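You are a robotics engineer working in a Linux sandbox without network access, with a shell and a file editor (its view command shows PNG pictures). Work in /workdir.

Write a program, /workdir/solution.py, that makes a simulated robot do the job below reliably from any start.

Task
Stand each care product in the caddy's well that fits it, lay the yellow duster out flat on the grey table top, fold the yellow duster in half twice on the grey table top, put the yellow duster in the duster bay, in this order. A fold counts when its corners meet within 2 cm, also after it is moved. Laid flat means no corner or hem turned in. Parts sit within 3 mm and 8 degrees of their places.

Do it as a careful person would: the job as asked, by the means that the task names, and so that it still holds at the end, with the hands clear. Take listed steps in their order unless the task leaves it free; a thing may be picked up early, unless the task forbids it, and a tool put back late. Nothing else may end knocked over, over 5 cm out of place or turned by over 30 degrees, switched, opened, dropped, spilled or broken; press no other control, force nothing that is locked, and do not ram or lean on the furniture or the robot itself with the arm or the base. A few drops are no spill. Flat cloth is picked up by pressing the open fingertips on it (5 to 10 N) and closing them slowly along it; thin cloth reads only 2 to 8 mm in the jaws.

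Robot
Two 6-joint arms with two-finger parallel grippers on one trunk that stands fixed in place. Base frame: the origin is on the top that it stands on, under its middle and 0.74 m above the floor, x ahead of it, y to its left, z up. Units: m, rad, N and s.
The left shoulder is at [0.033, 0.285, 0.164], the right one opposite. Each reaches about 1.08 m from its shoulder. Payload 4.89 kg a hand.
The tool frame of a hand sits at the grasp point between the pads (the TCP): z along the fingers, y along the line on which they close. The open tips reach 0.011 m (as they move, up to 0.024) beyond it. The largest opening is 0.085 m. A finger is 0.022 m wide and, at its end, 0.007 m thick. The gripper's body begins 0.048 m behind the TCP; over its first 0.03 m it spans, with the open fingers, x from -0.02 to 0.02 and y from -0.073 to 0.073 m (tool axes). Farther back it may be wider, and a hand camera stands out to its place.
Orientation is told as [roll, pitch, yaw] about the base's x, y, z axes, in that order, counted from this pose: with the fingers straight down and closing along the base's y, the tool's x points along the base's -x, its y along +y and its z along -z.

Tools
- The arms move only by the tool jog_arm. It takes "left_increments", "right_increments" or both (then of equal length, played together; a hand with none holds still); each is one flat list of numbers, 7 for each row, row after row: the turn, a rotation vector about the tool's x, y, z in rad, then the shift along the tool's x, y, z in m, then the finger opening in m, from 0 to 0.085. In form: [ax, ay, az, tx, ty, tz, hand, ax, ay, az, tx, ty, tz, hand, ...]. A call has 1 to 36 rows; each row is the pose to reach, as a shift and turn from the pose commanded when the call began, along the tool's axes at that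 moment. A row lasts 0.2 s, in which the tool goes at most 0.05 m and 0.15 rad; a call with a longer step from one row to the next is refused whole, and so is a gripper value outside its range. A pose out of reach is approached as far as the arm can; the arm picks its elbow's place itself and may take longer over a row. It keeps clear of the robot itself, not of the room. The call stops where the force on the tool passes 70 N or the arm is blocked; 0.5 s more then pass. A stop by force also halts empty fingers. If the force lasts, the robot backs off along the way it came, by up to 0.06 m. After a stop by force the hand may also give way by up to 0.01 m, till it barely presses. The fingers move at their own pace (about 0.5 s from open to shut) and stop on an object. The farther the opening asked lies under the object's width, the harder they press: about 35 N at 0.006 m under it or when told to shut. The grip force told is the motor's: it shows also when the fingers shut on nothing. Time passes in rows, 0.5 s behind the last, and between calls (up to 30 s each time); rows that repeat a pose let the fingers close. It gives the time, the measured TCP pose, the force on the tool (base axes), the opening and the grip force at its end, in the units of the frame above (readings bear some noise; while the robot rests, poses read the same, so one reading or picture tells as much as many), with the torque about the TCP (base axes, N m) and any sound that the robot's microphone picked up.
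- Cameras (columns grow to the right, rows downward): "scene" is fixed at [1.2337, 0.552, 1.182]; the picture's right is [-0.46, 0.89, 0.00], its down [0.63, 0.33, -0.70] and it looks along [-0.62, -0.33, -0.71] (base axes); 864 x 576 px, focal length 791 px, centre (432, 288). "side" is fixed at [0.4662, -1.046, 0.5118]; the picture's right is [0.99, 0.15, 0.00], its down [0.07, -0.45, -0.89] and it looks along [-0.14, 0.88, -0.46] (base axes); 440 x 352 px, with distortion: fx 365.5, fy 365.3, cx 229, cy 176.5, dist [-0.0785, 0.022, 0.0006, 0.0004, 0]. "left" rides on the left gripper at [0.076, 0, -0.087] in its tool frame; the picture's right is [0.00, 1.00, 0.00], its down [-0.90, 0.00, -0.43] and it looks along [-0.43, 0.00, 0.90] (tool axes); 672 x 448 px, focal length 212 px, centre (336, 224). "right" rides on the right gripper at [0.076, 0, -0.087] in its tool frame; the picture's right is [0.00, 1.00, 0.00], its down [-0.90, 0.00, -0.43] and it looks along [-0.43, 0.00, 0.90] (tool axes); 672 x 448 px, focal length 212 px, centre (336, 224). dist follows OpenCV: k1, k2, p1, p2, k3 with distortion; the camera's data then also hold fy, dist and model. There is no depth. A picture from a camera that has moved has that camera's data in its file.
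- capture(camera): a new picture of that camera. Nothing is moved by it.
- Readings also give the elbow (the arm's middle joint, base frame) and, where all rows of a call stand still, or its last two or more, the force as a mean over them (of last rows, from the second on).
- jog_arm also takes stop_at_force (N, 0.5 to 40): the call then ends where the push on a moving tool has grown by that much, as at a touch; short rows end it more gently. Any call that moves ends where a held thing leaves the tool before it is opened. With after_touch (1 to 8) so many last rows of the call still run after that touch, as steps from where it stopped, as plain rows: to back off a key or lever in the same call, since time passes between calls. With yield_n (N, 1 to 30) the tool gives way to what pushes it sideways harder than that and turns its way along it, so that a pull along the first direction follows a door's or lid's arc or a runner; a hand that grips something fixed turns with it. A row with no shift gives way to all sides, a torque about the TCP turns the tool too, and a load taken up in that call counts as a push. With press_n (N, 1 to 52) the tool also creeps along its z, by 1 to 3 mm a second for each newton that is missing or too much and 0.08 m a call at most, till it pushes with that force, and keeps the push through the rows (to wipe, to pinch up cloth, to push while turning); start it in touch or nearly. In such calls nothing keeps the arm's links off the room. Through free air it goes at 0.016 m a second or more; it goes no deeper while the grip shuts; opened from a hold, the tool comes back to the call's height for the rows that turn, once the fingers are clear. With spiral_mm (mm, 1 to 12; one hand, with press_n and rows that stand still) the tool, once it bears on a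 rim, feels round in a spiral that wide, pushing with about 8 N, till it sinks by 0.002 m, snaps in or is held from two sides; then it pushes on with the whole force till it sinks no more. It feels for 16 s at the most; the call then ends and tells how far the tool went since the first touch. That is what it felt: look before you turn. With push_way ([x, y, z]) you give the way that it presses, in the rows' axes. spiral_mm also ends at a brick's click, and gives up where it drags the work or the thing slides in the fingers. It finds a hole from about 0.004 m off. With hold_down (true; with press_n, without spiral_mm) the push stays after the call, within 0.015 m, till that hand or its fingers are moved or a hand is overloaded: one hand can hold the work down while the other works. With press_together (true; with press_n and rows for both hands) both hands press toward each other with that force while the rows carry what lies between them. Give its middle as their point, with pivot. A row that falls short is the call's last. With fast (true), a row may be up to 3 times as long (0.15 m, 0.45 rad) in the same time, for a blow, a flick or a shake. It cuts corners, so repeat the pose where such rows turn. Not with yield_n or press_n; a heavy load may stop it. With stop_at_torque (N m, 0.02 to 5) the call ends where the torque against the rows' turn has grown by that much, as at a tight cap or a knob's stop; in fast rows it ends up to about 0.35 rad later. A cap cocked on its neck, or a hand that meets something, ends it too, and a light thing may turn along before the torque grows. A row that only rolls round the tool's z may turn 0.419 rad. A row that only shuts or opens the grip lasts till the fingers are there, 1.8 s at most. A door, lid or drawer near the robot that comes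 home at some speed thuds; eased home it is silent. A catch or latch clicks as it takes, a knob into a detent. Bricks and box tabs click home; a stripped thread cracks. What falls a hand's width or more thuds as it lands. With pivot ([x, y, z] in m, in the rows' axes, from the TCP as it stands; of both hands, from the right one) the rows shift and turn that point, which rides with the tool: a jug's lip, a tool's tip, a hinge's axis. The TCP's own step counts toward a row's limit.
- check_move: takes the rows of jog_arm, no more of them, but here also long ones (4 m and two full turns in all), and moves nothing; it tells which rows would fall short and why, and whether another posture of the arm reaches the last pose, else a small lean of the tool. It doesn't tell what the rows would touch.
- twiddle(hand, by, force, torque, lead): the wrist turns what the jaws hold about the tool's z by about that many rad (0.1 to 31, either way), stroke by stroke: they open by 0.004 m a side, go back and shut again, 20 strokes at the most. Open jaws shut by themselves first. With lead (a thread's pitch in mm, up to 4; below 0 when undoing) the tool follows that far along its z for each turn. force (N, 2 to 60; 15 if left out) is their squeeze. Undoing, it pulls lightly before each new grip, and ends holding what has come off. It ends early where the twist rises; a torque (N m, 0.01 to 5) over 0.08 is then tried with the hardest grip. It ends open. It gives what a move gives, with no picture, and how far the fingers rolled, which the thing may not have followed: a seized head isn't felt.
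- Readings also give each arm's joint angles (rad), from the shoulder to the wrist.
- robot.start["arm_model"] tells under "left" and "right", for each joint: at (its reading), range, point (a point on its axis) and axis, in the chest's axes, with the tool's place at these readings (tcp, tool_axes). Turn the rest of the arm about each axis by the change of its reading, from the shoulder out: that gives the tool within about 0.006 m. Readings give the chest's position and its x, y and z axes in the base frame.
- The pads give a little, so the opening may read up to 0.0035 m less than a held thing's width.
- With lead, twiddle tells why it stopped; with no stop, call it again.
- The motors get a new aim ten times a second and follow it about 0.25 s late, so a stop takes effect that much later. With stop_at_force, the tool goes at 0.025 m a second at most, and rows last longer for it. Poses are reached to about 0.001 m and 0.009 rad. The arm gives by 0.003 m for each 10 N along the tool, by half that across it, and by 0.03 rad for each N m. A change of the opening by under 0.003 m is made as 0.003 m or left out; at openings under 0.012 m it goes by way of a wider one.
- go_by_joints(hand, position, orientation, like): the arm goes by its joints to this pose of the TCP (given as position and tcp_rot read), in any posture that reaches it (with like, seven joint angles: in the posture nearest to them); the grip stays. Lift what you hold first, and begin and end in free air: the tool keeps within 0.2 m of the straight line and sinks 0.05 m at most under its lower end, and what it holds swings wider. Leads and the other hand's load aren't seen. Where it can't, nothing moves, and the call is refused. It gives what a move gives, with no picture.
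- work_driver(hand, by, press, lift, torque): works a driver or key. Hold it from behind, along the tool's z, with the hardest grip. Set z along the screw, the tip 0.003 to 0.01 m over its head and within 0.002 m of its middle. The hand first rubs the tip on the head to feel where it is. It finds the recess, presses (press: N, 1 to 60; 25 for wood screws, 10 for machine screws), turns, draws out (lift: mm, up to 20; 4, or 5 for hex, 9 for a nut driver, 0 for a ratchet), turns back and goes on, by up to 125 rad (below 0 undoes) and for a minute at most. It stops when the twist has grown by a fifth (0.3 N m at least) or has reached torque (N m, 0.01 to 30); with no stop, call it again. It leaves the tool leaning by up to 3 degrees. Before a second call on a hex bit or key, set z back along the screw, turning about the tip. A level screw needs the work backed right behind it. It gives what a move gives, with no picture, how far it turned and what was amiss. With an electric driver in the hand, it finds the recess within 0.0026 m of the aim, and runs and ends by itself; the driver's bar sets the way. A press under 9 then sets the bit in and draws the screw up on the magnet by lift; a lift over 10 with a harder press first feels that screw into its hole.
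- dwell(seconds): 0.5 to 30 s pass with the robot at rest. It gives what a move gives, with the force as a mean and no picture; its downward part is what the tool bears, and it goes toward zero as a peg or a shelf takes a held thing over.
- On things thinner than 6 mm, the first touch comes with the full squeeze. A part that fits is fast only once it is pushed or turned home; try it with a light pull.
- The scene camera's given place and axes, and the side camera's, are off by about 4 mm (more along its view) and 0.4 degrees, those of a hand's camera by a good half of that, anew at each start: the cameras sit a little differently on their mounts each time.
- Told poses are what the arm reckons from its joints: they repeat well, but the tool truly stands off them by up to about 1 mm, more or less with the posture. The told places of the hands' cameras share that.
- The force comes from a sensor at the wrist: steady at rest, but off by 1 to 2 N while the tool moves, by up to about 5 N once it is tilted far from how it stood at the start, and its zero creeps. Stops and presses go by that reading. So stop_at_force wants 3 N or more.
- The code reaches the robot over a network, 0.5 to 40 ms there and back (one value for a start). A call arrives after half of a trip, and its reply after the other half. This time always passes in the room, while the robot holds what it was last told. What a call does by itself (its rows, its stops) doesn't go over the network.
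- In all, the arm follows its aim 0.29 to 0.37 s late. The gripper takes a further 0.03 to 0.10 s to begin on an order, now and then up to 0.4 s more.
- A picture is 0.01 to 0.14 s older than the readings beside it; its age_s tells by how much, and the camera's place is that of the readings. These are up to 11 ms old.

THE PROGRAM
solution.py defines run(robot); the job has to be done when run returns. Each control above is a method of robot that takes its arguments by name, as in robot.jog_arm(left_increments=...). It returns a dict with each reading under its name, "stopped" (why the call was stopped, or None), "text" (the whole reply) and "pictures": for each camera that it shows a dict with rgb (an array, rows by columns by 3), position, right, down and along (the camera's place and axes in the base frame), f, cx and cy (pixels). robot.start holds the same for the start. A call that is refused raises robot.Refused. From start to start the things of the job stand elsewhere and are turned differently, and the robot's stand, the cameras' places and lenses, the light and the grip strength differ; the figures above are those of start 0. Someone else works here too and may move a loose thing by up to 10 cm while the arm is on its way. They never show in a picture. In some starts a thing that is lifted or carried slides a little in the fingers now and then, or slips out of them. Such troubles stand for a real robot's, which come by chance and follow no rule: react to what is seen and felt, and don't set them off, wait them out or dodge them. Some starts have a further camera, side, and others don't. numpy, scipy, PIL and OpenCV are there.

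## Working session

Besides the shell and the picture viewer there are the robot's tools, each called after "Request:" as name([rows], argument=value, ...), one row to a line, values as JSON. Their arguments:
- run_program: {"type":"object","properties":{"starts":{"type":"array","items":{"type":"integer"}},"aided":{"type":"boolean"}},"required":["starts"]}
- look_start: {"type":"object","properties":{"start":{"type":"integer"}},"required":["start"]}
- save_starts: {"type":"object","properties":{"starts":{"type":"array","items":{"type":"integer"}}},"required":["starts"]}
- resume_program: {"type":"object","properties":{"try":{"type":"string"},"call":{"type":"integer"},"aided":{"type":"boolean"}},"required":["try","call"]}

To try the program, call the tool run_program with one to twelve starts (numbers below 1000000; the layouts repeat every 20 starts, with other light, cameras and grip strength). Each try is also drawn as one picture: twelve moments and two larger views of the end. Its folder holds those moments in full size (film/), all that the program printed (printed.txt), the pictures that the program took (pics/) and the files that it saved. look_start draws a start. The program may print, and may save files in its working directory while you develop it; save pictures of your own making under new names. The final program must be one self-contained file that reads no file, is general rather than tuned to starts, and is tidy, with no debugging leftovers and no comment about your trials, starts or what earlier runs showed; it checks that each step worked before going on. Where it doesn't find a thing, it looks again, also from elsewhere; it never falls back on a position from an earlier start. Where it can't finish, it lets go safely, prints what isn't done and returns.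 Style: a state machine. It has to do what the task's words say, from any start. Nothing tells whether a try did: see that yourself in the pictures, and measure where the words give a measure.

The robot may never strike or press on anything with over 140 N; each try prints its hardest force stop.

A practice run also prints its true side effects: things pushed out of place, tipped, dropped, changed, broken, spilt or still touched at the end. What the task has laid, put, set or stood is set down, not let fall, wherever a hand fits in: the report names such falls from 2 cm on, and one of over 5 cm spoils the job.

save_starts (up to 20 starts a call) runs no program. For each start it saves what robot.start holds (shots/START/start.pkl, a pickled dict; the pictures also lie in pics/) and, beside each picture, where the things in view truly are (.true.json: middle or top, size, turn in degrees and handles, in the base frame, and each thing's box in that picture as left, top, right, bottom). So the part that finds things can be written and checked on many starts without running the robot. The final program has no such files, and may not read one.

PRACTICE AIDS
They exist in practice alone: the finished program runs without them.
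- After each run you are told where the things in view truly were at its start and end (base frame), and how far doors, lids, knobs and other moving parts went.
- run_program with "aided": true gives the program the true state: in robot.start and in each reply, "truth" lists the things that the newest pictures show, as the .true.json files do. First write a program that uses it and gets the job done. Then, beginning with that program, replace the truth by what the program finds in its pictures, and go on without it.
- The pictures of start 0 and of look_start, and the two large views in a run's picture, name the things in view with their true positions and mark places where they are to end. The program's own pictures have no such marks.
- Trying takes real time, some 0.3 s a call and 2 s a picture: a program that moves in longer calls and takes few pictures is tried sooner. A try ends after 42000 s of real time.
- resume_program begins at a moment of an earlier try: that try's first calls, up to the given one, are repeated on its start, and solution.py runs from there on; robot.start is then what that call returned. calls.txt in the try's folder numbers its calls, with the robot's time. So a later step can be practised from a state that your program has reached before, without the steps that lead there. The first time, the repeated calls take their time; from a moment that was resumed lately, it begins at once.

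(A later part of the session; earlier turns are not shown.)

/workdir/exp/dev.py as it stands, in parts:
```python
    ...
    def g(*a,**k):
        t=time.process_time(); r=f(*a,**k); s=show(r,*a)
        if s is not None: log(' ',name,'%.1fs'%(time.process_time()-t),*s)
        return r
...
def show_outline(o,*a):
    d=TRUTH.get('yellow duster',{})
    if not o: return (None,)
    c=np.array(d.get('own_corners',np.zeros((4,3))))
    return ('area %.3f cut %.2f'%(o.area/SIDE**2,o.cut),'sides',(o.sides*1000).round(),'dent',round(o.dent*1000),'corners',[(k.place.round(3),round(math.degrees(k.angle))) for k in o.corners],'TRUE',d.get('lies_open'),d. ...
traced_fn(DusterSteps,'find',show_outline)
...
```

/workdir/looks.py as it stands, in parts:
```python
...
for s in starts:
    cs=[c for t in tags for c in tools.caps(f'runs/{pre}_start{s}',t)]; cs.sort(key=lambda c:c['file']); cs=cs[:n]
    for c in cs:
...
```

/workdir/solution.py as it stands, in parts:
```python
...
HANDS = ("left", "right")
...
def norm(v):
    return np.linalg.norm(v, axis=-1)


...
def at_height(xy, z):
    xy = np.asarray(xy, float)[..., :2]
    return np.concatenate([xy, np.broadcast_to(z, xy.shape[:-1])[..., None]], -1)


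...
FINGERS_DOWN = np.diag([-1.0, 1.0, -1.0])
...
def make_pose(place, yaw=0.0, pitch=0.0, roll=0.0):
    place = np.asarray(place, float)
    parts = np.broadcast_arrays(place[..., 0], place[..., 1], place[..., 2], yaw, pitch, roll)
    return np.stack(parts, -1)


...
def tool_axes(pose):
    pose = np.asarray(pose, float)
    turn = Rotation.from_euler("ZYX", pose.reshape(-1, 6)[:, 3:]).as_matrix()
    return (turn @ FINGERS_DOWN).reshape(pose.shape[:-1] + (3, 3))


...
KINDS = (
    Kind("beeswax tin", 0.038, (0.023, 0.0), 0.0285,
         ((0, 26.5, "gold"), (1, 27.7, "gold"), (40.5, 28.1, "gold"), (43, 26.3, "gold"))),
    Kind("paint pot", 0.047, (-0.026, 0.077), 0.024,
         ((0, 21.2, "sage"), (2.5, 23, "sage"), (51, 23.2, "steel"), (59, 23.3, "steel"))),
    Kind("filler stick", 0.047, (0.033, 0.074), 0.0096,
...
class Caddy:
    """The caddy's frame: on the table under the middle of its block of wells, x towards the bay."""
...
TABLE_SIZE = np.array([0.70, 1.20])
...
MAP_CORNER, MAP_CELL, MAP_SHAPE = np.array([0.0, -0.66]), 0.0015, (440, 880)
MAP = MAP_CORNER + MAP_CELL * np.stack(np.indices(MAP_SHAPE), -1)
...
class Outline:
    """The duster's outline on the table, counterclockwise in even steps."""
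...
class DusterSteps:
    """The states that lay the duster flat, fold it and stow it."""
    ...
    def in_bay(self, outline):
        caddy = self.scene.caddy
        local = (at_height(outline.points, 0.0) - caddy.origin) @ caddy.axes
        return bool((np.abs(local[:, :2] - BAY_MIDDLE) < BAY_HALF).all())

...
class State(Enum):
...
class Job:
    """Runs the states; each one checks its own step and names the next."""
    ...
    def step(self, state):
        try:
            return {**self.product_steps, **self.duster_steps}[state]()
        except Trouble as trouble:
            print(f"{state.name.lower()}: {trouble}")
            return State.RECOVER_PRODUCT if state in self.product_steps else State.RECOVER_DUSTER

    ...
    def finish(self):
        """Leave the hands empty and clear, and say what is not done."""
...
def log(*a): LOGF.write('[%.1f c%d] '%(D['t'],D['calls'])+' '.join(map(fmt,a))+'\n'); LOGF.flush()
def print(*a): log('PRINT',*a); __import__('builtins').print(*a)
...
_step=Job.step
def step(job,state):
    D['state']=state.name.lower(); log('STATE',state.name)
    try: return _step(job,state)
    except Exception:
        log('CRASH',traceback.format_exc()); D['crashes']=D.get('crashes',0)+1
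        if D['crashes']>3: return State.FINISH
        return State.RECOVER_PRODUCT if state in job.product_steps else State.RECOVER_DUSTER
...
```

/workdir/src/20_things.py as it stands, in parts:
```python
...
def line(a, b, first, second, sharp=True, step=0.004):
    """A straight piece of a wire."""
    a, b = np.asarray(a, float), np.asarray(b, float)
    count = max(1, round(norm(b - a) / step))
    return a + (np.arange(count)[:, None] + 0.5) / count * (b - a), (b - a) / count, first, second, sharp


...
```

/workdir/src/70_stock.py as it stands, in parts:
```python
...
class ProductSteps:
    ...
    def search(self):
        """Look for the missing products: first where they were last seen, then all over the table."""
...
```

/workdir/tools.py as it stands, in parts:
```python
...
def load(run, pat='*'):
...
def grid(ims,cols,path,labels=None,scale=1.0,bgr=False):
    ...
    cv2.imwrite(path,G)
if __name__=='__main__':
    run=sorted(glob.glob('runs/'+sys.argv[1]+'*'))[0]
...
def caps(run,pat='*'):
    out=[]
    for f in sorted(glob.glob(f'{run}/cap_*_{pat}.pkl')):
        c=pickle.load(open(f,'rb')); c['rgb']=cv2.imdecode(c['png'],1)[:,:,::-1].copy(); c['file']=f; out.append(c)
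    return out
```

```bash
cd /workdir; cat > lint.py <<'E'
import ast,sys,builtins,symtable
src=open(sys.argv[1] if len(sys.argv)>1 else 'solution.py').read()
top=symtable.symtable(src,'s','exec'); G={s.get_name() for s in top.get_symbols() if s.is_assigned() or s.is_imported() or s.is_namespace()}
used=set()
def walk(t):
    for s in t.get_symbols():
        if s.is_referenced() and (s.is_global() or t is top):
            used.add(s.get_name())
            if s.get_name() not in G and not hasattr(builtins,s.get_name()): print('undefined',s.get_name(),'in',t.get_name())
        if t is not top and t.get_type()=='function' and s.is_local() and not s.is_referenced() and not s.is_parameter() and s.get_name()!='_' and not any(s.get_name() in [x.get_name() for x in c.get_symbols()] for c in t.get_children()): print('unused local',s.get_name(),'in',t.get_name())
    for c in t.get_children(): walk(c)
walk(top); print('unused globals',sorted(G-used-{'run'}))
tree=ast.parse(src); attrs={n.attr for n in ast.walk(tree) if isinstance(n,ast.Attribute)}
print('unused methods',[f.name for c in tree.body if isinstance(c,ast.ClassDef) for f in c.body if isinstance(f,ast.FunctionDef) and f.name not in attrs and not f.name.startswith('__')])
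print('long lines',[i+1 for i,l in enumerate(src.split('\n')) if len(l)>120][:40])
E
cat src/[0-9]*.py > /tmp/s.py; python3 lint.py /tmp/s.py
cat > exp/mock.py <<'E'
import os,sys,glob,pickle,numpy as np,tools,cv2
os.makedirs('/tmp/mock_start4',exist_ok=True); os.chdir('/tmp/mock_start4'); os.system('rm -f *')
exec(compile(open('/workdir/solution.py').read(),'solution.py','exec'),globals())
class Robot:
    class Refused(Exception): pass
    def __init__(s,k):
        s.start=pickle.load(open(f'/workdir/shots/{k}/start.pkl','rb')); s.r={q:v for q,v in s.start.items() if q!='pictures'}; s.pic=None
    def jog_arm(s,**a):
        for h in HANDS:
            if h+'_increments' not in a: continue
            R=np.reshape(a[h+'_increments'],(-1,7)); assert 1<=len(R)<=36
            Q=np.vstack([np.zeros(7),R]); rot=Rotation.from_rotvec(Q[:,:3])
            assert norm(np.diff(Q[:,3:6],axis=0)).max()<=.05 and (rot[:-1].inv()*rot[1:]).magnitude().max()<=.15,(h,R)
            r,p,y=s.r[h+'_tcp_rot']; A=tool_axes(make_pose((0,0,0),y,p,r)); s.r[h+'_position']=s.r[h+'_position']+A@R[-1,3:6]
            s.r[h+'_tcp_rot']=Rotation.from_matrix(A@rot[-1].as_matrix()@FINGERS_DOWN).as_euler('ZYX')[::-1]; s.r[h+'_width']=max(R[-1,6],.002)
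        s.r['time']+=.5+.2*len(R); return dict(s.r,stopped=None)
    def capture(s,camera): return dict(s.r,stopped=None,pictures={camera:s.pic})
time.sleep=lambda t:None
rb=Robot(4); JOB=Job(rb); sc=JOB.scene; du=JOB.duster
cs=tools.caps('/workdir/runs/007_start4','look'); t=cs[0]['truth']['oak caddy']
sc.caddy=Caddy(at_height(np.array(t['centre'][:2])-(.105,0),0.),0.); top=sc.caddy.origin[:2]-(.03,.33); sc.table=np.array([top-TABLE_SIZE/2,top+TABLE_SIZE/2]); sc.seated=list(KINDS)
Job.step=lambda j,st:(log('STATE',st.name),_step(j,st))[1]
def rect(m,size):
    return Outline((np.abs(MAP-m)<np.array(size)/2).all(-1),np.zeros(MAP_SHAPE,bool))
for c in cs:
    rb.pic=c; TRUTH.update(c['truth']); st=JOB.step(State.INSPECT); print(st,JOB.step(st))
DusterSteps.still_there=lambda *a:True
for k in range(6):
    du.outline=rect((.38,0),(.32,.32)); print(JOB.step(State.SPREAD))
du.outline=rect((.38,0),(.32,.32)); print(JOB.step(State.FOLD),du.crease,du.expected)
du.outline=rect((.38,0),(.16,.32)); print(JOB.step(State.FOLD),du.crease,du.expected)
du.outline=rect((.38,0),(.16,.16)); print(JOB.step(State.STOW),du.crease,du.expected,du.in_bay(rect(du.expected,(.16,.16))))
JOB.finish()
E
python3 exp/mock.py; grep -v "cap " /tmp/mock_start4/log.txt | tail -48 | cut -c1-260
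```

```text
unused local out in wire
unused local up in wire
unused local y in caddy_wire
unused local radii in room_gap
unused local leg in move
unused local count in arrange
unused local thing in misses
unused local k in genexpr
unused local part in likeness
unused local steps in __init__
unused local contour in distance
unused local inset in folds
unused local hands in insert
unused local hand in insert
unused local attempt in insert
unused local flaws in spread
unused local extra in fold
unused local outward in release
unused globals []
unused methods []
long lines [812, 982, 1191, 1389, 1546, 1569, 1688, 1862, 2086]
State.HANG State.INSPECT
kite: the duster cannot be reached
State.KITE State.RECOVER_DUSTER
State.HANG State.INSPECT
State.KITE State.INSPECT
State.SPREAD State.INSPECT
State.SPREAD State.INSPECT
State.HANG State.INSPECT
State.INSPECT
State.INSPECT
State.INSPECT
State.INSPECT
State.INSPECT
State.INSPECT
State.INSPECT [ 1. -0.] [0.38024389 0.        ]
State.INSPECT [-0.  1.] [0.375      0.00524389]
State.INSPECT [0. 1.] [0.442 0.441] True
Not done: the duster is not in its bay
[215.4 c158]   jog 9 {'press_n': 3}  l [0.505, 0.1435, 0.0257, 1.5708, 0.0, 0.0] w 0.052 F [0.0, 0.0, 0.0] r [0.505, -0.1435, 0.0257, 1.5708, 0.0, 0.0] w 0.052 F [0.0, 0.0, 0.0]
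[216.5 c159]   jog 3   l [0.505, 0.1435, 0.1057, 1.5708, 0.0, 0.0] w 0.052 F [0.0, 0.0, 0.0] r [0.505, -0.1435, 0.1057, 1.5708, 0.0, 0.0] w 0.052 F [0.0, 0.0, 0.0]
[216.5 c161] PRINT State.INSPECT
[216.5 c161] STATE SPREAD
[216.5 c161] VARIANT F True
[216.5 c161]   best_plan 0.0s [[left, [0.4996, 0.1201], [-0.7071, -0.7071], 0.0, [0.4996, 0.1201, 0.0244, -0.7854, 0.0, -0.0], [0.48, 0.1216, 0.0324, -0.7854, 0.0, -0.0]], [right, [0.4996, -0.1201], [-0.7071, 0.7071], 0.0, [0.4996, -0.1201, 0.0244, 0.7854, -0.
[220.6 c162]   jog 18   l [0.5173, 0.1378, 0.0953, -0.7854, 0.0, 0.0] w 0.05 F [0.0, 0.0, 0.0] r [0.5173, -0.1378, 0.0953, 0.7854, 0.0, 0.0] w 0.05 F [0.0, 0.0, 0.0]
[221.5 c164]   jog 2   l [0.5173, 0.1378, 0.0248, -0.7854, 0.0, 0.0] w 0.05 F [0.0, 0.0, 0.0] r [0.5173, -0.1378, 0.0248, 0.7854, 0.0, 0.0] w 0.05 F [0.0, 0.0, 0.0]
[224.2 c165]   jog 11 {'press_n': 7.0}  l [0.4996, 0.1201, 0.0283, -0.7854, 0.0, 0.0] w 0.002 F [0.0, 0.0, 0.0] r [0.4996, -0.1201, 0.0283, 0.7854, 0.0, 0.0] w 0.002 F [0.0, 0.0, 0.0]
[227.7 c166]   jog 15   l [0.12, 0.1216, 0.3315, -0.7854, 0.0, 0.0] w 0.002 F [0.0, 0.0, 0.0] r [0.12, -0.1216, 0.3315, 0.7854, 0.0, 0.0] w 0.002 F [0.0, 0.0, 0.0]
[231.8 c168]   jog 18   l [0.48, 0.1216, 0.0345, -0.7854, 0.0, 0.0] w 0.002 F [0.0, 0.0, 0.0] r [0.48, -0.1216, 0.0345, 0.7854, 0.0, 0.0] w 0.002 F [0.0, 0.0, 0.0]
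[233.3 c171]   jog 5   l [0.4977, 0.1393, 0.0345, -0.7854, 0.0, 0.0] w 0.05 F [0.0, 0.0, 0.0] r [0.4977, -0.1393, 0.0345, 0.7854, 0.0, 0.0] w 0.05 F [0.0, 0.0, 0.0]
[234.4 c172]   jog 3   l [0.4977, 0.1393, 0.1145, -0.7854, 0.0, 0.0] w 0.05 F [0.0, 0.0, 0.0] r [0.4977, -0.1393, 0.1145, 0.7854, 0.0, 0.0] w 0.05 F [0.0, 0.0, 0.0]
[234.4 c174] PRINT State.INSPECT
[234.4 c174] STATE FOLD
[234.4 c174]   best_plan 0.0s [[left, [0.3795, 0.142], [-1.0, 0.0], -0.0, [0.3795, 0.142, 0.0244, 1.5708, 0.0, 0.0], [0.4302, 0.143, 0.0285, 1.5708, 0.0, 0.01]], [right, [0.3795, -0.142], [-1.0, 0.0], 0.0, [0.3795, -0.142, 0.0244, 1.5708, -0.0, 0.0], [0.4302, 
[238.5 c175]   jog 18   l [0.3795, 0.142, 0.0965, 1.5708, 0.0, 0.0] w 0.05 F [0.0, 0.0, 0.0] r [0.3795, -0.142, 0.0965, 1.5708, 0.0, 0.0] w 0.05 F [0.0, 0.0, 0.0]
[239.4 c177]   jog 2   l [0.3795, 0.142, 0.026, 1.5708, 0.0, 0.0] w 0.05 F [0.0, 0.0, 0.0] r [0.3795, -0.142, 0.026, 1.5708, 0.0, 0.0] w 0.05 F [0.0, 0.0, 0.0]
[242.1 c178]   jog 11 {'press_n': 7.0}  l [0.3795, 0.142, 0.0295, 1.5708, 0.0, 0.0] w 0.002 F [0.0, 0.0, 0.0] r [0.3795, -0.142, 0.0295, 1.5708, 0.0, 0.0] w 0.002 F [0.0, 0.0, 0.0]
[244.6 c179]   jog 10   l [0.19, 0.143, 0.2015, 1.5708, 0.0, 0.0] w 0.002 F [0.0, 0.0, 0.0] r [0.19, -0.143, 0.2015, 1.5708, 0.0, 0.0] w 0.002 F [0.0, 0.0, 0.0]
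[247.3 c181]   jog 11   l [0.4302, 0.143, 0.0306, 1.5708, 0.0, 0.01] w 0.002 F [0.0, 0.0, 0.0] r [0.4302, -0.143, 0.0306, 1.5708, 0.0, 0.01] w 0.002 F [0.0, 0.0, 0.0]
[248.8 c184]   jog 5   l [0.4302, 0.143, 0.0306, 1.5708, 0.0, 0.01] w 0.02 F [0.0, 0.0, 0.0] r [0.4302, -0.143, 0.0306, 1.5708, 0.0, 0.01] w 0.02 F [0.0, 0.0, 0.0]
[249.9 c185]   jog 3   l [0.431, 0.143, 0.1106, 1.5708, 0.0, 0.01] w 0.02 F [0.0, 0.0, 0.0] r [0.431, -0.143, 0.1106, 1.5708, 0.0, 0.01] w 0.02 F [0.0, 0.0, 0.0]
[249.9 c187] PRINT State.INSPECT [1.0, -0.0] [0.3802, 0.0]
[249.9 c187] STATE FOLD
[249.9 c187]   best_plan 0.3s [[left, [0.434, 0.0], [0.0, -1.0], 0.35, [0.4424, 0.0, 0.0267, 0.0, 0.35, -0.0], [0.4381, 0.0552, 0.0308, 0.0, 0.35, -0.01]], [right, [0.3265, 0.0], [0.0, -1.0], -0.35, [0.3181, 0.0, 0.0267, -0.0, -0.35, -0.0], [0.3119, 0.0552, 0.
[252.8 c188]   jog 12   l [0.4424, 0.0, 0.0988, 0.0, 0.35, 0.0] w 0.05 F [0.0, 0.0, 0.0]
[257.1 c189]   jog 19   r [0.3181, -0.0, 0.0988, 0.0, -0.35, -0.0] w 0.05 F [0.0, 0.0, 0.0]
[258.0 c191]   jog 2   l [0.4412, 0.0, 0.0285, 0.0, 0.35, 0.0] w 0.05 F [0.0, 0.0, 0.0] r [0.3193, -0.0, 0.0285, 0.0, -0.35, -0.0] w 0.05 F [0.0, 0.0, 0.0]
[260.7 c192]   jog 11 {'press_n': 7.0}  l [0.4424, 0.0, 0.0318, 0.0, 0.35, 0.0] w 0.002 F [0.0, 0.0, 0.0] r [0.3181, -0.0, 0.0318, 0.0, -0.35, -0.0] w 0.002 F [0.0, 0.0, 0.0]
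[263.2 c193]   jog 10   l [0.4388, -0.185, 0.2037, 0.0, 0.35, 0.0] w 0.002 F [0.0, 0.0, 0.0] r [0.3112, -0.185, 0.2037, 0.0, -0.35, -0.0] w 0.002 F [0.0, 0.0, 0.0]
[265.9 c195]   jog 11   l [0.4388, 0.0552, 0.0327, 0.0, 0.35, -0.01] w 0.002 F [0.0, 0.0, 0.0] r [0.3112, 0.0552, 0.0327, 0.0, -0.35, -0.01] w 0.002 F [0.0, 0.0, 0.0]
[267.4 c198]   jog 5   l [0.4388, 0.0552, 0.0327, 0.0, 0.35, -0.01] w 0.02 F [0.0, 0.0, 0.0] r [0.3112, 0.0552, 0.0327, 0.0, -0.35, -0.01] w 0.02 F [0.0, 0.0, 0.0]
[268.5 c199]   jog 3   l [0.4663, 0.056, 0.1079, 0.0, 0.35, -0.01] w 0.02 F [0.0, 0.0, 0.0] r [0.2837, 0.056, 0.1079, 0.0, -0.35, -0.01] w 0.02 F [0.0, 0.0, 0.0]
[268.5 c201] PRINT State.INSPECT [-0.0, 1.0] [0.375, 0.0052]
[268.5 c201] STATE STOW
[268.5 c201]   best_plan 0.0s [[left, [0.3802, 0.0345], [-0.0, -1.0], 0.0, [0.3802, 0.0345, 0.0244, -0.0, 0.0, -0.0], [0.442, 0.471, 0.0374, -0.0, 0.0, -0.0]]]
[272.0 c202]   jog 15   l [0.381, 0.0545, 0.0964, 0.0, 0.0, 0.0] w 0.04 F [0.0, 0.0, 0.0] r [0.4993, -0.5, 0.402, 0.0, 0.0, -0.0] w 0.085 F [0.0, 0.0, 0.0]
[272.9 c204]   jog 2   l [0.381, 0.0545, 0.0275, 0.0, 0.0, 0.0] w 0.04 F [0.0, 0.0, 0.0]
[275.6 c205]   jog 11 {'press_n': 7.0}  l [0.381, 0.0345, 0.0294, 0.0, 0.0, 0.0] w 0.002 F [0.0, 0.0, 0.0]
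[276.7 c206]   jog 3   l [0.3848, 0.0883, 0.086, -0.1862, 0.0, 0.0] w 0.002 F [0.0, 0.0, 0.0]
[280.8 c208]   jog 18   l [0.442, 0.471, 0.0395, -0.0, 0.0, 0.0] w 0.002 F [0.0, 0.0, 0.0]
[282.3 c210]   jog 5   l [0.442, 0.491, 0.0395, 0.0, 0.0, 0.0] w 0.04 F [0.0, 0.0, 0.0]
[283.4 c211]   jog 3   l [0.442, 0.491, 0.1195, 0.0, 0.0, 0.0] w 0.04 F [0.0, 0.0, 0.0]
[283.4 c212] PRINT State.INSPECT [0.0, 1.0] [0.442, 0.441] True
[284.1 c213]   jog 1   l [0.442, 0.491, 0.1421, 0.0, 0.0, 0.0] w 0.04 F [0.0, 0.0, 0.0]
[285.8 c214]   jog 6   l [0.5, 0.5, 0.4021, 0.0, 0.0, 0.0] w 0.085 F [0.0, 0.0, 0.0] r [0.4993, -0.5, 0.402, 0.0, 0.0, -0.0] w 0.085 F [0.0, 0.0, 0.0]
[285.8 c214] PRINT Not done: the duster is not in its bay
```

Request:
run_program(starts=[0,1,3,5,6,7,9,11,12,14,17,19], aided=true)

```text
start 0: the program ran to its end; ended at 548 s after 330 calls; force stops 0; side effects: none; picture: runs/008_start0/film.png
truly, at the start (base frame, m): oak oil bottle middle [0.355, -0.363, 0.053], turned -158.0 degrees; touch-up paint pot middle [0.231, -0.355, 0.03], turned -159.0 degrees; wax brush middle [0.225, -0.197, 0.053], turned 57.0 degrees; scratch pen middle [0.351, -0.144, 0.038], turned 113.0 degrees; beeswax tin middle [0.482, -0.249, 0.022], turned -26.0 degrees; glue bottle middle [0.417, -0.144, 0.044], turned -76.0 degrees; wax filler stick middle [0.134, -0.262, 0.03], turned 102.0 degrees; yellow duster middle [0.344, 0.078, 0.017], its own corners [[0.361, -0.015, 0.001], [0.313, 0.087, 0.001], [0.383, 0.188, 0.001], [0.458, 0.049, 0.001]], 32% lying open; grey table top top [0.25, 0.05, 0.0], turned 90.0 degrees; duster bay top [0.442, 0.38, 0.006], turned 90.0 degrees; oak caddy middle [0.385, 0.38, 0.017], turned 90.0 degrees
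truly, at the end (base frame, m): oak oil bottle middle [0.251, 0.301, 0.059], turned 171.0 degrees; touch-up paint pot middle [0.254, 0.457, 0.036], turned 126.0 degrees; wax brush middle [0.243, 0.354, 0.059], turned -63.0 degrees; scratch pen middle [0.243, 0.399, 0.044], turned 98.0 degrees; beeswax tin middle [0.302, 0.38, 0.028], turned -26.0 degrees; glue bottle middle [0.311, 0.306, 0.05], turned -76.0 degrees; wax filler stick middle [0.313, 0.454, 0.036], turned -90.0 degrees; yellow duster middle [0.394, -0.032, 0.005], its own corners [[0.413, -0.139, 0.001], [0.404, -0.139, 0.001], [0.29, -0.099, 0.01], [0.302, -0.084, 0.003]], 32% lying open; grey table top top [0.25, 0.05, 0.0], turned 90.0 degrees; duster bay top [0.442, 0.38, 0.006], turned 90.0 degrees; oak caddy middle [0.385, 0.38, 0.017], turned 90.0 degrees
stow: the duster was not pinched
stow: the duster has slipped
Not done: the duster is not in its bay

start 1: the program ran to its end; ended at 554 s after 341 calls; force stops 0; side effects: none; picture: runs/008_start1/film.png
truly, at the start (base frame, m): oak oil bottle middle [0.281, -0.473, 0.053], turned -138.0 degrees; touch-up paint pot middle [0.498, -0.323, 0.03], turned 171.0 degrees; wax brush middle [0.267, -0.316, 0.053], turned 103.0 degrees; scratch pen middle [0.266, -0.375, 0.038], turned 127.0 degrees; beeswax tin middle [0.499, -0.442, 0.022], turned 138.0 degrees; glue bottle middle [0.425, -0.198, 0.044], turned 28.0 degrees; wax filler stick middle [0.312, -0.22, 0.03], turned -69.0 degrees; yellow duster middle [0.341, -0.063, 0.016], its own corners [[0.328, -0.17, 0.001], [0.311, -0.055, 0.001], [0.404, 0.032, 0.001], [0.418, -0.141, 0.001]], 30% lying open; duster bay top [0.442, 0.28, 0.006], turned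 90.0 degrees; oak caddy middle [0.385, 0.28, 0.017], turned 90.0 degrees
truly, at the end (base frame, m): oak oil bottle middle [0.251, 0.2, 0.059], turned 147.0 degrees; touch-up paint pot middle [0.254, 0.357, 0.036], turned -115.0 degrees; wax brush middle [0.243, 0.255, 0.059], turned 135.0 degrees; scratch pen middle [0.242, 0.299, 0.044], turned -68.0 degrees; beeswax tin middle [0.304, 0.28, 0.028], turned -57.0 degrees; glue bottle middle [0.311, 0.206, 0.05], turned 29.0 degrees; wax filler stick middle [0.312, 0.354, 0.036], turned 0.0 degrees; yellow duster middle [0.406, -0.282, 0.01], its own corners [[0.33, -0.321, 0.001], [0.434, -0.093, 0.022], [0.431, -0.304, 0.002], [0.387, -0.464, 0.001]], 59% lying open; grey table top top [0.25, -0.05, 0.0], turned 90.0 degrees; duster bay top [0.442, 0.28, 0.006], turned 90.0 degrees
Not done: the duster is not folded and in its bay

start 3: the program ran to its end; ended at 583 s after 348 calls; force stops 0; side effects: none; picture: runs/008_start3/film.png
truly, at the start (base frame, m): oak oil bottle middle [0.379, -0.195, 0.053], turned -4.0 degrees; touch-up paint pot middle [0.477, -0.459, 0.03], turned 64.0 degrees; wax brush middle [0.227, -0.355, 0.053], turned 107.0 degrees; scratch pen middle [0.273, -0.273, 0.038], turned 93.0 degrees; beeswax tin middle [0.149, -0.294, 0.022], turned 131.0 degrees; glue bottle middle [0.485, -0.157, 0.044], turned 122.0 degrees; wax filler stick middle [0.553, -0.228, 0.03], turned 60.0 degrees; yellow duster middle [0.306, 0.008, 0.018], its own corners [[0.319, -0.091, 0.001], [0.281, 0.02, 0.001], [0.327, 0.134, 0.001], [0.37, -0.049, 0.001]], 30% lying open; grey table top top [0.25, 0.0, 0.0], turned 90.0 degrees; duster bay top [0.442, 0.33, 0.006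], turned 90.0 degrees; oak caddy middle [0.385, 0.33, 0.017], turned 90.0 degrees
truly, at the end (base frame, m): oak oil bottle middle [0.251, 0.249, 0.059], turned -5.0 degrees; touch-up paint pot middle [0.254, 0.407, 0.036], turned 60.0 degrees; wax brush middle [0.244, 0.304, 0.059], turned 47.0 degrees; scratch pen middle [0.194, 0.348, 0.023], turned -110.0 degrees; beeswax tin middle [0.302, 0.331, 0.028], turned 92.0 degrees; glue bottle middle [0.311, 0.255, 0.05], turned 122.0 degrees; wax filler stick middle [0.313, 0.404, 0.036], turned 90.0 degrees; yellow duster middle [0.424, 0.293, 0.02], its own corners [[0.352, 0.275, 0.06], [0.38, 0.209, 0.019], [0.373, 0.2, 0.041], [0.361, 0.255, 0.01]], 27% lying open; grey table top top [0.25, 0.0, 0.0], turned 90.0 degrees; duster bay top [0.442, 0.33, 0.006], turned 90.0 degrees; oak caddy middle [0.385, 0.33, 0.017], turned 90.0 degrees
carry: stopped in row 8 (right hand): the held thing left the tool; the commanded pose is now the measured one
stow: the duster was not pinched
Not done: the scratch pen is not in its well; the duster is not in its bay

start 5: the program ran to its end; ended at 557 s after 334 calls; force stops 0; side effects: none; picture: runs/008_start5/film.png
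truly, at the start (base frame, m): oak oil bottle middle [0.279, -0.2, 0.053], turned 74.0 degrees; touch-up paint pot middle [0.421, -0.256, 0.03], turned -4.0 degrees; wax brush middle [0.327, -0.27, 0.053], turned 63.0 degrees; scratch pen middle [0.372, -0.379, 0.038], turned 97.0 degrees; beeswax tin middle [0.329, -0.523, 0.022], turned -34.0 degrees; glue bottle middle [0.537, -0.227, 0.044], turned 46.0 degrees; wax filler stick middle [0.26, -0.347, 0.03], turned -128.0 degrees; yellow duster middle [0.385, -0.033, 0.018], its own corners [[0.437, -0.129, 0.001], [0.351, -0.035, 0.001], [0.364, 0.086, 0.001], [0.481, -0.068, 0.001]], 32% lying open; grey table top top [0.25, -0.05, 0.0], turned 90.0 degrees; duster bay top [0.442, 0.28, 0.006], turned 90.0 degrees; oak caddy middle [0.385, 0.28, 0.017], turned 90.0 degrees
truly, at the end (base frame, m): oak oil bottle middle [0.251, 0.2, 0.059], turned 104.0 degrees; touch-up paint pot middle [0.254, 0.357, 0.036], turned -110.0 degrees; wax brush middle [0.242, 0.256, 0.059], turned -27.0 degrees; scratch pen middle [0.241, 0.299, 0.044], turned 142.0 degrees; beeswax tin middle [0.305, 0.28, 0.028], turned 131.0 degrees; glue bottle middle [0.311, 0.206, 0.05], turned 46.0 degrees; wax filler stick middle [0.312, 0.354, 0.036], turned -180.0 degrees; yellow duster middle [0.369, -0.31, 0.008], its own corners [[0.432, -0.431, 0.001], [0.332, -0.245, 0.022], [0.431, -0.128, 0.001], [0.447, -0.292, 0.001]], 40% lying open; grey table top top [0.25, -0.05, 0.0], turned 90.0 degrees; duster bay top [0.442, 0.28, 0.006], turned 90.0 degrees
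Not done: the duster is not folded and in its bay

start 6: the program ran to its end; ended at 845 s after 385 calls; force stops 0; side effects: none; picture: runs/008_start6/film.png
truly, at the start (base frame, m): oak oil bottle middle [0.444, -0.329, 0.053], turned -136.0 degrees; touch-up paint pot middle [0.146, -0.545, 0.03], turned 138.0 degrees; wax brush middle [0.313, -0.429, 0.053], turned 87.0 degrees; scratch pen middle [0.32, -0.254, 0.038], turned 112.0 degrees; beeswax tin middle [0.476, -0.518, 0.022], turned -129.0 degrees; glue bottle middle [0.46, -0.42, 0.044], turned -55.0 degrees; wax filler stick middle [0.262, -0.314, 0.03], turned -49.0 degrees; yellow duster middle [0.33, -0.073, 0.017], its own corners [[0.364, -0.161, 0.001], [0.283, -0.088, 0.001], [0.336, 0.046, 0.001], [0.435, -0.114, 0.001]], 33% lying open; grey table top top [0.25, -0.1, 0.0], turned 90.0 degrees; duster bay top [0.442, 0.23, 0.006], turned 90.0 degrees; oak caddy middle [0.385, 0.23, 0.017], turned 90.0 degrees
truly, at the end (base frame, m): oak oil bottle middle [0.25, 0.15, 0.059], turned -136.0 degrees; touch-up paint pot middle [0.146, -0.545, 0.03], turned 138.0 degrees; wax brush middle [0.242, 0.206, 0.059], turned 119.0 degrees; scratch pen middle [0.267, 0.264, 0.034], turned 113.0 degrees; beeswax tin middle [0.302, 0.23, 0.028], turned -114.0 degrees; glue bottle middle [0.311, 0.156, 0.05], turned -56.0 degrees; wax filler stick middle [0.313, 0.304, 0.036], turned 90.0 degrees; yellow duster middle [0.372, -0.374, 0.012], its own corners [[0.448, -0.441, 0.007], [0.265, -0.363, 0.023], [0.432, -0.189, 0.012], [0.395, -0.299, 0.014]], 31% lying open; grey table top top [0.25, -0.1, 0.0], turned 90.0 degrees; duster bay top [0.442, 0.23, 0.006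], turned 90.0 degrees
Not done: the paint pot is not in its well; the scratch pen is not in its well; the duster is not folded and in its bay

start 7: the program ran to its end; ended at 631 s after 385 calls; force stops 0; side effects: none; picture: runs/008_start7/film.png
truly, at the start (base frame, m): oak oil bottle middle [0.534, -0.342, 0.053], turned -108.0 degrees; touch-up paint pot middle [0.529, -0.129, 0.03], turned 91.0 degrees; wax brush middle [0.289, -0.342, 0.053], turned 95.0 degrees; scratch pen middle [0.342, -0.212, 0.038], turned 80.0 degrees; beeswax tin middle [0.393, -0.397, 0.022], turned -108.0 degrees; glue bottle middle [0.159, -0.162, 0.044], turned -103.0 degrees; wax filler stick middle [0.478, -0.252, 0.03], turned 88.0 degrees; yellow duster middle [0.376, -0.032, 0.017], its own corners [[0.438, -0.113, 0.001], [0.354, -0.036, 0.001], [0.34, 0.099, 0.001], [0.479, -0.043, 0.001]], 30% lying open; grey table top top [0.25, 0.0, 0.0], turned 90.0 degrees; duster bay top [0.442, 0.33, 0.006], turned 90.0 degrees; oak caddy middle [0.385, 0.33, 0.017], turned 90.0 degrees
truly, at the end (base frame, m): oak oil bottle middle [0.25, 0.249, 0.059], turned -94.0 degrees; touch-up paint pot middle [0.255, 0.407, 0.036], turned 92.0 degrees; wax brush middle [0.243, 0.306, 0.059], turned 3.0 degrees; scratch pen middle [0.242, 0.349, 0.044], turned 155.0 degrees; beeswax tin middle [0.302, 0.331, 0.028], turned -119.0 degrees; glue bottle middle [0.312, 0.257, 0.05], turned 77.0 degrees; wax filler stick middle [0.312, 0.404, 0.036], turned 90.0 degrees; yellow duster middle [0.445, 0.327, 0.014], its own corners [[0.341, 0.304, 0.027], [0.366, 0.23, 0.007], [0.39, 0.228, 0.021], [0.387, 0.301, 0.016]], 31% lying open; grey table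 top top [0.25, 0.0, 0.0], turned 90.0 degrees; duster bay top [0.442, 0.33, 0.006], turned 90.0 degrees; oak caddy middle [0.385, 0.33, 0.017], turned 90.0 degrees
Not done: the duster is not in its bay

start 9: the program ran to its end; ended at 577 s after 336 calls; force stops 0; side effects: none; picture: runs/008_start9/film.png
truly, at the start (base frame, m): oak oil bottle middle [0.325, -0.1, 0.053], turned -41.0 degrees; touch-up paint pot middle [0.185, -0.28, 0.03], turned -134.0 degrees; wax brush middle [0.305, -0.271, 0.053], turned 70.0 degrees; scratch pen middle [0.29, -0.193, 0.038], turned 112.0 degrees; beeswax tin middle [0.488, -0.211, 0.022], turned 31.0 degrees; glue bottle middle [0.516, -0.354, 0.044], turned 125.0 degrees; wax filler stick middle [0.552, -0.082, 0.03], turned -147.0 degrees; yellow duster middle [0.333, 0.126, 0.017], its own corners [[0.388, 0.047, 0.001], [0.321, 0.132, 0.001], [0.316, 0.247, 0.001], [0.425, 0.115, 0.001]], 28% lying open; grey table top top [0.25, 0.1, 0.0], turned 90.0 degrees; duster bay top [0.442, 0.43, 0.006], turned 90.0 degrees; oak caddy middle [0.385, 0.43, 0.017], turned 90.0 degrees
truly, at the end (base frame, m): oak oil bottle middle [0.251, 0.349, 0.059], turned -160.0 degrees; touch-up paint pot middle [0.255, 0.507, 0.036], turned 135.0 degrees; wax brush middle [0.243, 0.404, 0.059], turned 130.0 degrees; scratch pen middle [0.243, 0.451, 0.044], turned 82.0 degrees; beeswax tin middle [0.302, 0.43, 0.028], turned 32.0 degrees; glue bottle middle [0.311, 0.356, 0.05], turned 125.0 degrees; wax filler stick middle [0.313, 0.504, 0.036], turned -180.0 degrees; yellow duster middle [0.28, 0.048, 0.014], its own corners [[0.317, 0.183, 0.001], [0.375, 0.068, 0.023], [0.266, -0.12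, 0.001], [0.285, 0.109, 0.015]], 27% lying open; grey table top top [0.25, 0.1, 0.0], turned 90.0 degrees; duster bay top [0.442, 0.43, 0.006], turned 90.0 degrees; oak caddy middle [0.385, 0.43, 0.017], turned 90.0 degrees
Not done: the duster is not folded and in its bay

start 11: the program ran to its end; ended at 819 s after 398 calls; force stops 0; side effects: none; picture: runs/008_start11/film.png
truly, at the start (base frame, m): oak oil bottle middle [0.408, -0.476, 0.053], turned -52.0 degrees; touch-up paint pot middle [0.288, -0.262, 0.03], turned 153.0 degrees; wax brush middle [0.268, -0.381, 0.053], turned 59.0 degrees; scratch pen middle [0.197, -0.365, 0.038], turned 81.0 degrees; beeswax tin middle [0.411, -0.15, 0.022], turned -136.0 degrees; glue bottle middle [0.449, -0.316, 0.044], turned -154.0 degrees; wax filler stick middle [0.404, -0.218, 0.03], turned 101.0 degrees; yellow duster middle [0.258, -0.029, 0.017], its own corners [[0.294, -0.12, 0.001], [0.226, -0.027, 0.001], [0.251, 0.09, 0.001], [0.367, -0.067, 0.001]], 32% lying open; grey table top top [0.2, -0.05, 0.0], turned 90.0 degrees; duster bay top [0.392, 0.28, 0.006], turned 90.0 degrees; oak caddy middle [0.335, 0.28, 0.017], turned 90.0 degrees
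truly, at the end (base frame, m): oak oil bottle middle [0.201, 0.199, 0.059], turned 37.0 degrees; touch-up paint pot middle [0.206, 0.357, 0.036], turned -71.0 degrees; wax brush middle [0.193, 0.255, 0.059], turned -17.0 degrees; scratch pen middle [0.193, 0.3, 0.044], turned -40.0 degrees; beeswax tin middle [0.253, 0.279, 0.028], turned 179.0 degrees; glue bottle middle [0.261, 0.205, 0.05], turned -154.0 degrees; wax filler stick middle [0.264, 0.353, 0.036], turned -92.0 degrees; yellow duster middle [0.362, -0.299, 0.013], its own corners [[0.372, -0.286, 0.003], [0.328, -0.131, 0.001], [0.299, -0.232, 0.045], [0.314, -0.455, 0.001]], 38% lying open; duster bay top [0.393, 0.279, 0.006], turned 90.0 degrees
pick: the beeswax tin is not between the fingers
kite: no clear way for the right hand
kite: the duster cannot be reached
kite: the duster cannot be reached
hang: the left hand fell short
inspect: the left hand fell short
Not done: the duster is not folded and in its bay

start 12: the program ran to its end; ended at 575 s after 332 calls; force stops 0; side effects: none; picture: runs/008_start12/film.png
truly, at the start (base frame, m): oak oil bottle middle [0.383, -0.061, 0.053], turned -118.0 degrees; touch-up paint pot middle [0.145, -0.306, 0.03], turned -52.0 degrees; wax brush middle [0.168, -0.218, 0.053], turned 121.0 degrees; scratch pen middle [0.302, -0.105, 0.038], turned 117.0 degrees; beeswax tin middle [0.432, -0.203, 0.022], turned -14.0 degrees; glue bottle middle [0.275, -0.05, 0.044], turned 140.0 degrees; wax filler stick middle [0.504, -0.038, 0.03], turned -3.0 degrees; yellow duster middle [0.373, 0.08, 0.017], its own corners [[0.412, -0.008, 0.001], [0.342, 0.078, 0.001], [0.371, 0.205, 0.001], [0.475, 0.038, 0.001]], 35% lying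 open; grey table top top [0.25, 0.1, 0.0], turned 90.0 degrees; duster bay top [0.442, 0.43, 0.006], turned 90.0 degrees; oak caddy middle [0.385, 0.43, 0.017], turned 90.0 degrees
truly, at the end (base frame, m): oak oil bottle middle [0.251, 0.351, 0.059], turned 121.0 degrees; touch-up paint pot middle [0.255, 0.507, 0.036], turned 143.0 degrees; wax brush middle [0.244, 0.404, 0.059], turned -86.0 degrees; scratch pen middle [0.242, 0.45, 0.044], turned 103.0 degrees; beeswax tin middle [0.302, 0.43, 0.028], turned -13.0 degrees; glue bottle middle [0.311, 0.356, 0.05], turned 141.0 degrees; wax filler stick middle [0.312, 0.504, 0.036], turned 0.0 degrees; yellow duster middle [0.274, 0.007, 0.01], its own corners [[0.311, -0.12, 0.002], [0.372, 0.018, 0.015], [0.204, 0.186, 0.01], [0.22, 0.063, 0.007]], 33% lying open; grey table top top [0.25, 0.1, 0.0], turned 90.0 degrees; duster bay top [0.442, 0.43, 0.006], turned 90.0 degrees; oak caddy middle [0.385, 0.43, 0.017], turned 90.0 degrees
Not done: the duster is not folded and in its bay

start 14: the program ran to its end; ended at 603 s after 344 calls; force stops 0; side effects: none; picture: runs/008_start14/film.png
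truly, at the start (base frame, m): oak oil bottle middle [0.55, -0.244, 0.053], turned -20.0 degrees; touch-up paint pot middle [0.436, -0.305, 0.03], turned -174.0 degrees; wax brush middle [0.187, -0.215, 0.053], turned 101.0 degrees; scratch pen middle [0.191, -0.164, 0.038], turned 62.0 degrees; beeswax tin middle [0.256, -0.054, 0.022], turned -102.0 degrees; glue bottle middle [0.379, -0.175, 0.044], turned 144.0 degrees; wax filler stick middle [0.127, -0.174, 0.03], turned 41.0 degrees; yellow duster middle [0.322, 0.076, 0.021], its own corners [[0.367, 0.017, 0.001], [0.308, 0.087, 0.002], [0.308, 0.188, 0.002], [0.371, 0.034, 0.022]], 27% lying open; duster bay top [0.442, 0.43, 0.006], turned 90.0 degrees; oak caddy middle [0.385, 0.43, 0.017], turned 90.0 degrees
truly, at the end (base frame, m): oak oil bottle middle [0.251, 0.351, 0.059], turned -140.0 degrees; touch-up paint pot middle [0.254, 0.507, 0.036], turned -169.0 degrees; wax brush middle [0.244, 0.404, 0.059], turned -124.0 degrees; scratch pen middle [0.243, 0.451, 0.044], turned -29.0 degrees; beeswax tin middle [0.302, 0.43, 0.028], turned -102.0 degrees; glue bottle middle [0.311, 0.357, 0.05], turned 145.0 degrees; wax filler stick middle [0.314, 0.504, 0.036], turned 180.0 degrees; yellow duster middle [0.384, -0.183, 0.012], its own corners [[0.446, -0.054, 0.018], [0.336, -0.296, 0.018], [0.489, -0.265, 0.01], [0.429, -0.067, 0.026]], 33% lying open; grey table top top [0.25, 0.1, 0.0], turned 90.0 degrees; duster bay top [0.442, 0.43, 0.006], turned 90.0 degrees; oak caddy middle [0.385, 0.43, 0.017], turned 90.0 degrees
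carry: stopped in row 4 (left hand): the held thing left the tool; the commanded pose is now the measured one
Not done: the duster is not folded and in its bay

start 17: the program ran to its end; ended at 587 s after 332 calls; force stops 0; side effects: none; picture: runs/008_start17/film.png
truly, at the start (base frame, m): oak oil bottle middle [0.404, -0.33, 0.053], turned -87.0 degrees; touch-up paint pot middle [0.215, -0.389, 0.03], turned -76.0 degrees; wax brush middle [0.152, -0.204, 0.053], turned 125.0 degrees; scratch pen middle [0.376, -0.203, 0.038], turned 70.0 degrees; beeswax tin middle [0.445, -0.205, 0.022], turned 16.0 degrees; glue bottle middle [0.409, -0.469, 0.044], turned 17.0 degrees; wax filler stick middle [0.172, -0.139, 0.03], turned -110.0 degrees; yellow duster middle [0.323, 0.01, 0.017], its own corners [[0.375, -0.073, 0.001], [0.291, 0.004, 0.001], [0.298, 0.139, 0.001], [0.417, -0.016, 0.001]], 31% lying open; grey table top top [0.25, 0.0, 0.0], turned 90.0 degrees; duster bay top [0.442, 0.33, 0.006], turned 90.0 degrees; oak caddy middle [0.385, 0.33, 0.017], turned 90.0 degrees
truly, at the end (base frame, m): oak oil bottle middle [0.251, 0.25, 0.059], turned -87.0 degrees; touch-up paint pot middle [0.254, 0.408, 0.036], turned -111.0 degrees; wax brush middle [0.243, 0.305, 0.059], turned 140.0 degrees; scratch pen middle [0.241, 0.349, 0.044], turned -32.0 degrees; beeswax tin middle [0.302, 0.331, 0.028], turned -2.0 degrees; glue bottle middle [0.311, 0.257, 0.05], turned -163.0 degrees; wax filler stick middle [0.313, 0.404, 0.036], turned -180.0 degrees; yellow duster middle [0.455, -0.02, 0.009], its own corners [[0.462, -0.13, 0.013], [0.298, -0.028, 0.019], [0.495, 0.187, 0.008], [0.426, -0.06, 0.001]], 47%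 lying open; grey table top top [0.25, 0.0, 0.0], turned 90.0 degrees; duster bay top [0.442, 0.33, 0.006], turned 90.0 degrees; oak caddy middle [0.385, 0.33, 0.017], turned 90.0 degrees
Not done: the duster is not folded and in its bay

start 19: the program ran to its end; ended at 558 s after 338 calls; force stops 0; side effects: none; picture: runs/008_start19/film.png
truly, at the start (base frame, m): oak oil bottle middle [0.39, -0.302, 0.053], turned -90.0 degrees; touch-up paint pot middle [0.503, -0.133, 0.03], turned -31.0 degrees; wax brush middle [0.332, -0.246, 0.053], turned 77.0 degrees; scratch pen middle [0.276, -0.241, 0.038], turned 125.0 degrees; beeswax tin middle [0.123, -0.178, 0.022], turned 69.0 degrees; glue bottle middle [0.195, -0.288, 0.044], turned 85.0 degrees; wax filler stick middle [0.469, -0.42, 0.03], turned -134.0 degrees; yellow duster middle [0.408, -0.003, 0.016], its own corners [[0.422, -0.109, 0.001], [0.369, 0.0, 0.001], [0.432, 0.117, 0.001], [0.494, -0.067, 0.001]], 32% lying open; grey table top top [0.25, 0.0, 0.0], turned 90.0 degrees; duster bay top [0.442, 0.33, 0.006], turned 90.0 degrees; oak caddy middle [0.385, 0.33, 0.017], turned 90.0 degrees
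truly, at the end (base frame, m): oak oil bottle middle [0.25, 0.249, 0.059], turned -89.0 degrees; touch-up paint pot middle [0.254, 0.408, 0.036], turned -31.0 degrees; wax brush middle [0.242, 0.306, 0.059], turned 18.0 degrees; scratch pen middle [0.242, 0.349, 0.044], turned 6.0 degrees; beeswax tin middle [0.301, 0.33, 0.028], turned 55.0 degrees; glue bottle middle [0.311, 0.256, 0.05], turned 39.0 degrees; wax filler stick middle [0.312, 0.405, 0.036], turned 180.0 degrees; yellow duster middle [0.394, -0.304, 0.015], its own corners [[0.475, -0.217, 0.007], [0.453, -0.404, 0.001], [0.278, -0.196, 0.01], [0.392, -0.396, 0.001]], 32% lying open; grey table top top [0.25, 0.0, 0.0], turned 90.0 degrees; duster bay top [0.442, 0.33, 0.006], turned 90.0 degrees; oak caddy middle [0.385, 0.33, 0.017], turned 90.0 degrees
Not done: the duster is not folded and in its bay
```

```bash
cd /workdir; cat > seq.py <<'E'
"""seq.py run starts first n res: the duster before each action, with the pinches that followed"""
import sys,glob,tools,cv2,numpy as np,re
pre=sys.argv[1]; starts=sys.argv[2].split(','); first=int(sys.argv[3]); n=int(sys.argv[4]); res=float(sys.argv[5]); cols=int(sys.argv[6]) if len(sys.argv)>6 else n
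def actions(run):
    A=[]; last=None; state=None
    for l in open(run+'/log.txt'):
        m=re.search(r'cap (\d+) \w+ inspect',l)
        if m: last=int(m[1])
        if ' STATE ' in l: state=l.split()[-1]
        if state=='INSPECT' and re.search(r'\]   find ',l): A.append(dict(cap=last,line=l,pinch=[],state='',var='',note=''))
        if not A: continue
        if ' STATE ' in l and state not in('INSPECT','RECOVER_DUSTER') and not A[-1]['state']: A[-1]['state']=state
        if 'VARIANT' in l: A[-1]['var']=l.split('VARIANT')[1].split()[0]
        if 'PRINT' in l: A[-1]['note']='!'
        if 'best_plan' in l and 'None' not in l: A[-1]['pinch']=eval(l.split('s ',1)[1].replace('left','"l"').replace('right','"r"'))
    return A
if __name__=='__main__':
  ims=[];lab=[]
  for s in starts:
    run=f'runs/{pre}_start{s}'; A=actions(run); A=A[first:][:n]; cs={int(c['file'].split('cap_')[1][:3]):c for c in tools.caps(run,'inspect')}
    for a in A:
        c=cs[a['cap']]; d=c['truth']['yellow duster']; m=np.array(d['centre']); x0,y0=m[0]-.215,m[1]-.25
        T=tools.rect(c,x0,x0+.43,y0,y0+.50,.002,res).copy(); U=lambda p:tuple(np.array([(p[1]-y0)/res,(p[0]-x0)/res]).round().astype(int))
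        for i,p in enumerate(d['own_corners']): cv2.circle(T,U(p),2,(0,0,255),-1); cv2.putText(T,str(i),tuple(np.add(U(p),3)),0,.4,(0,0,255),1)
        for h,p,w,*_ in a['pinch']: cv2.line(T,U(p),U(np.subtract(p,np.multiply(w,.05))),(255,0,0),2)
        ims.append(T); lab.append('%s#%d %.2f %s%s%s'%(s,a['cap'],d['lies_open'],a['state'][:2],a['var'],a['note']))
    for _ in range(n-len(A)): ims.append(np.zeros((9,9,3),'u1')); lab.append('')
  tools.grid(ims,cols,'v/g.png',lab,1)
E
python3 seq.py 008 1,5,9,12 0 14 0.0023 7
```

```text
(no output)
```

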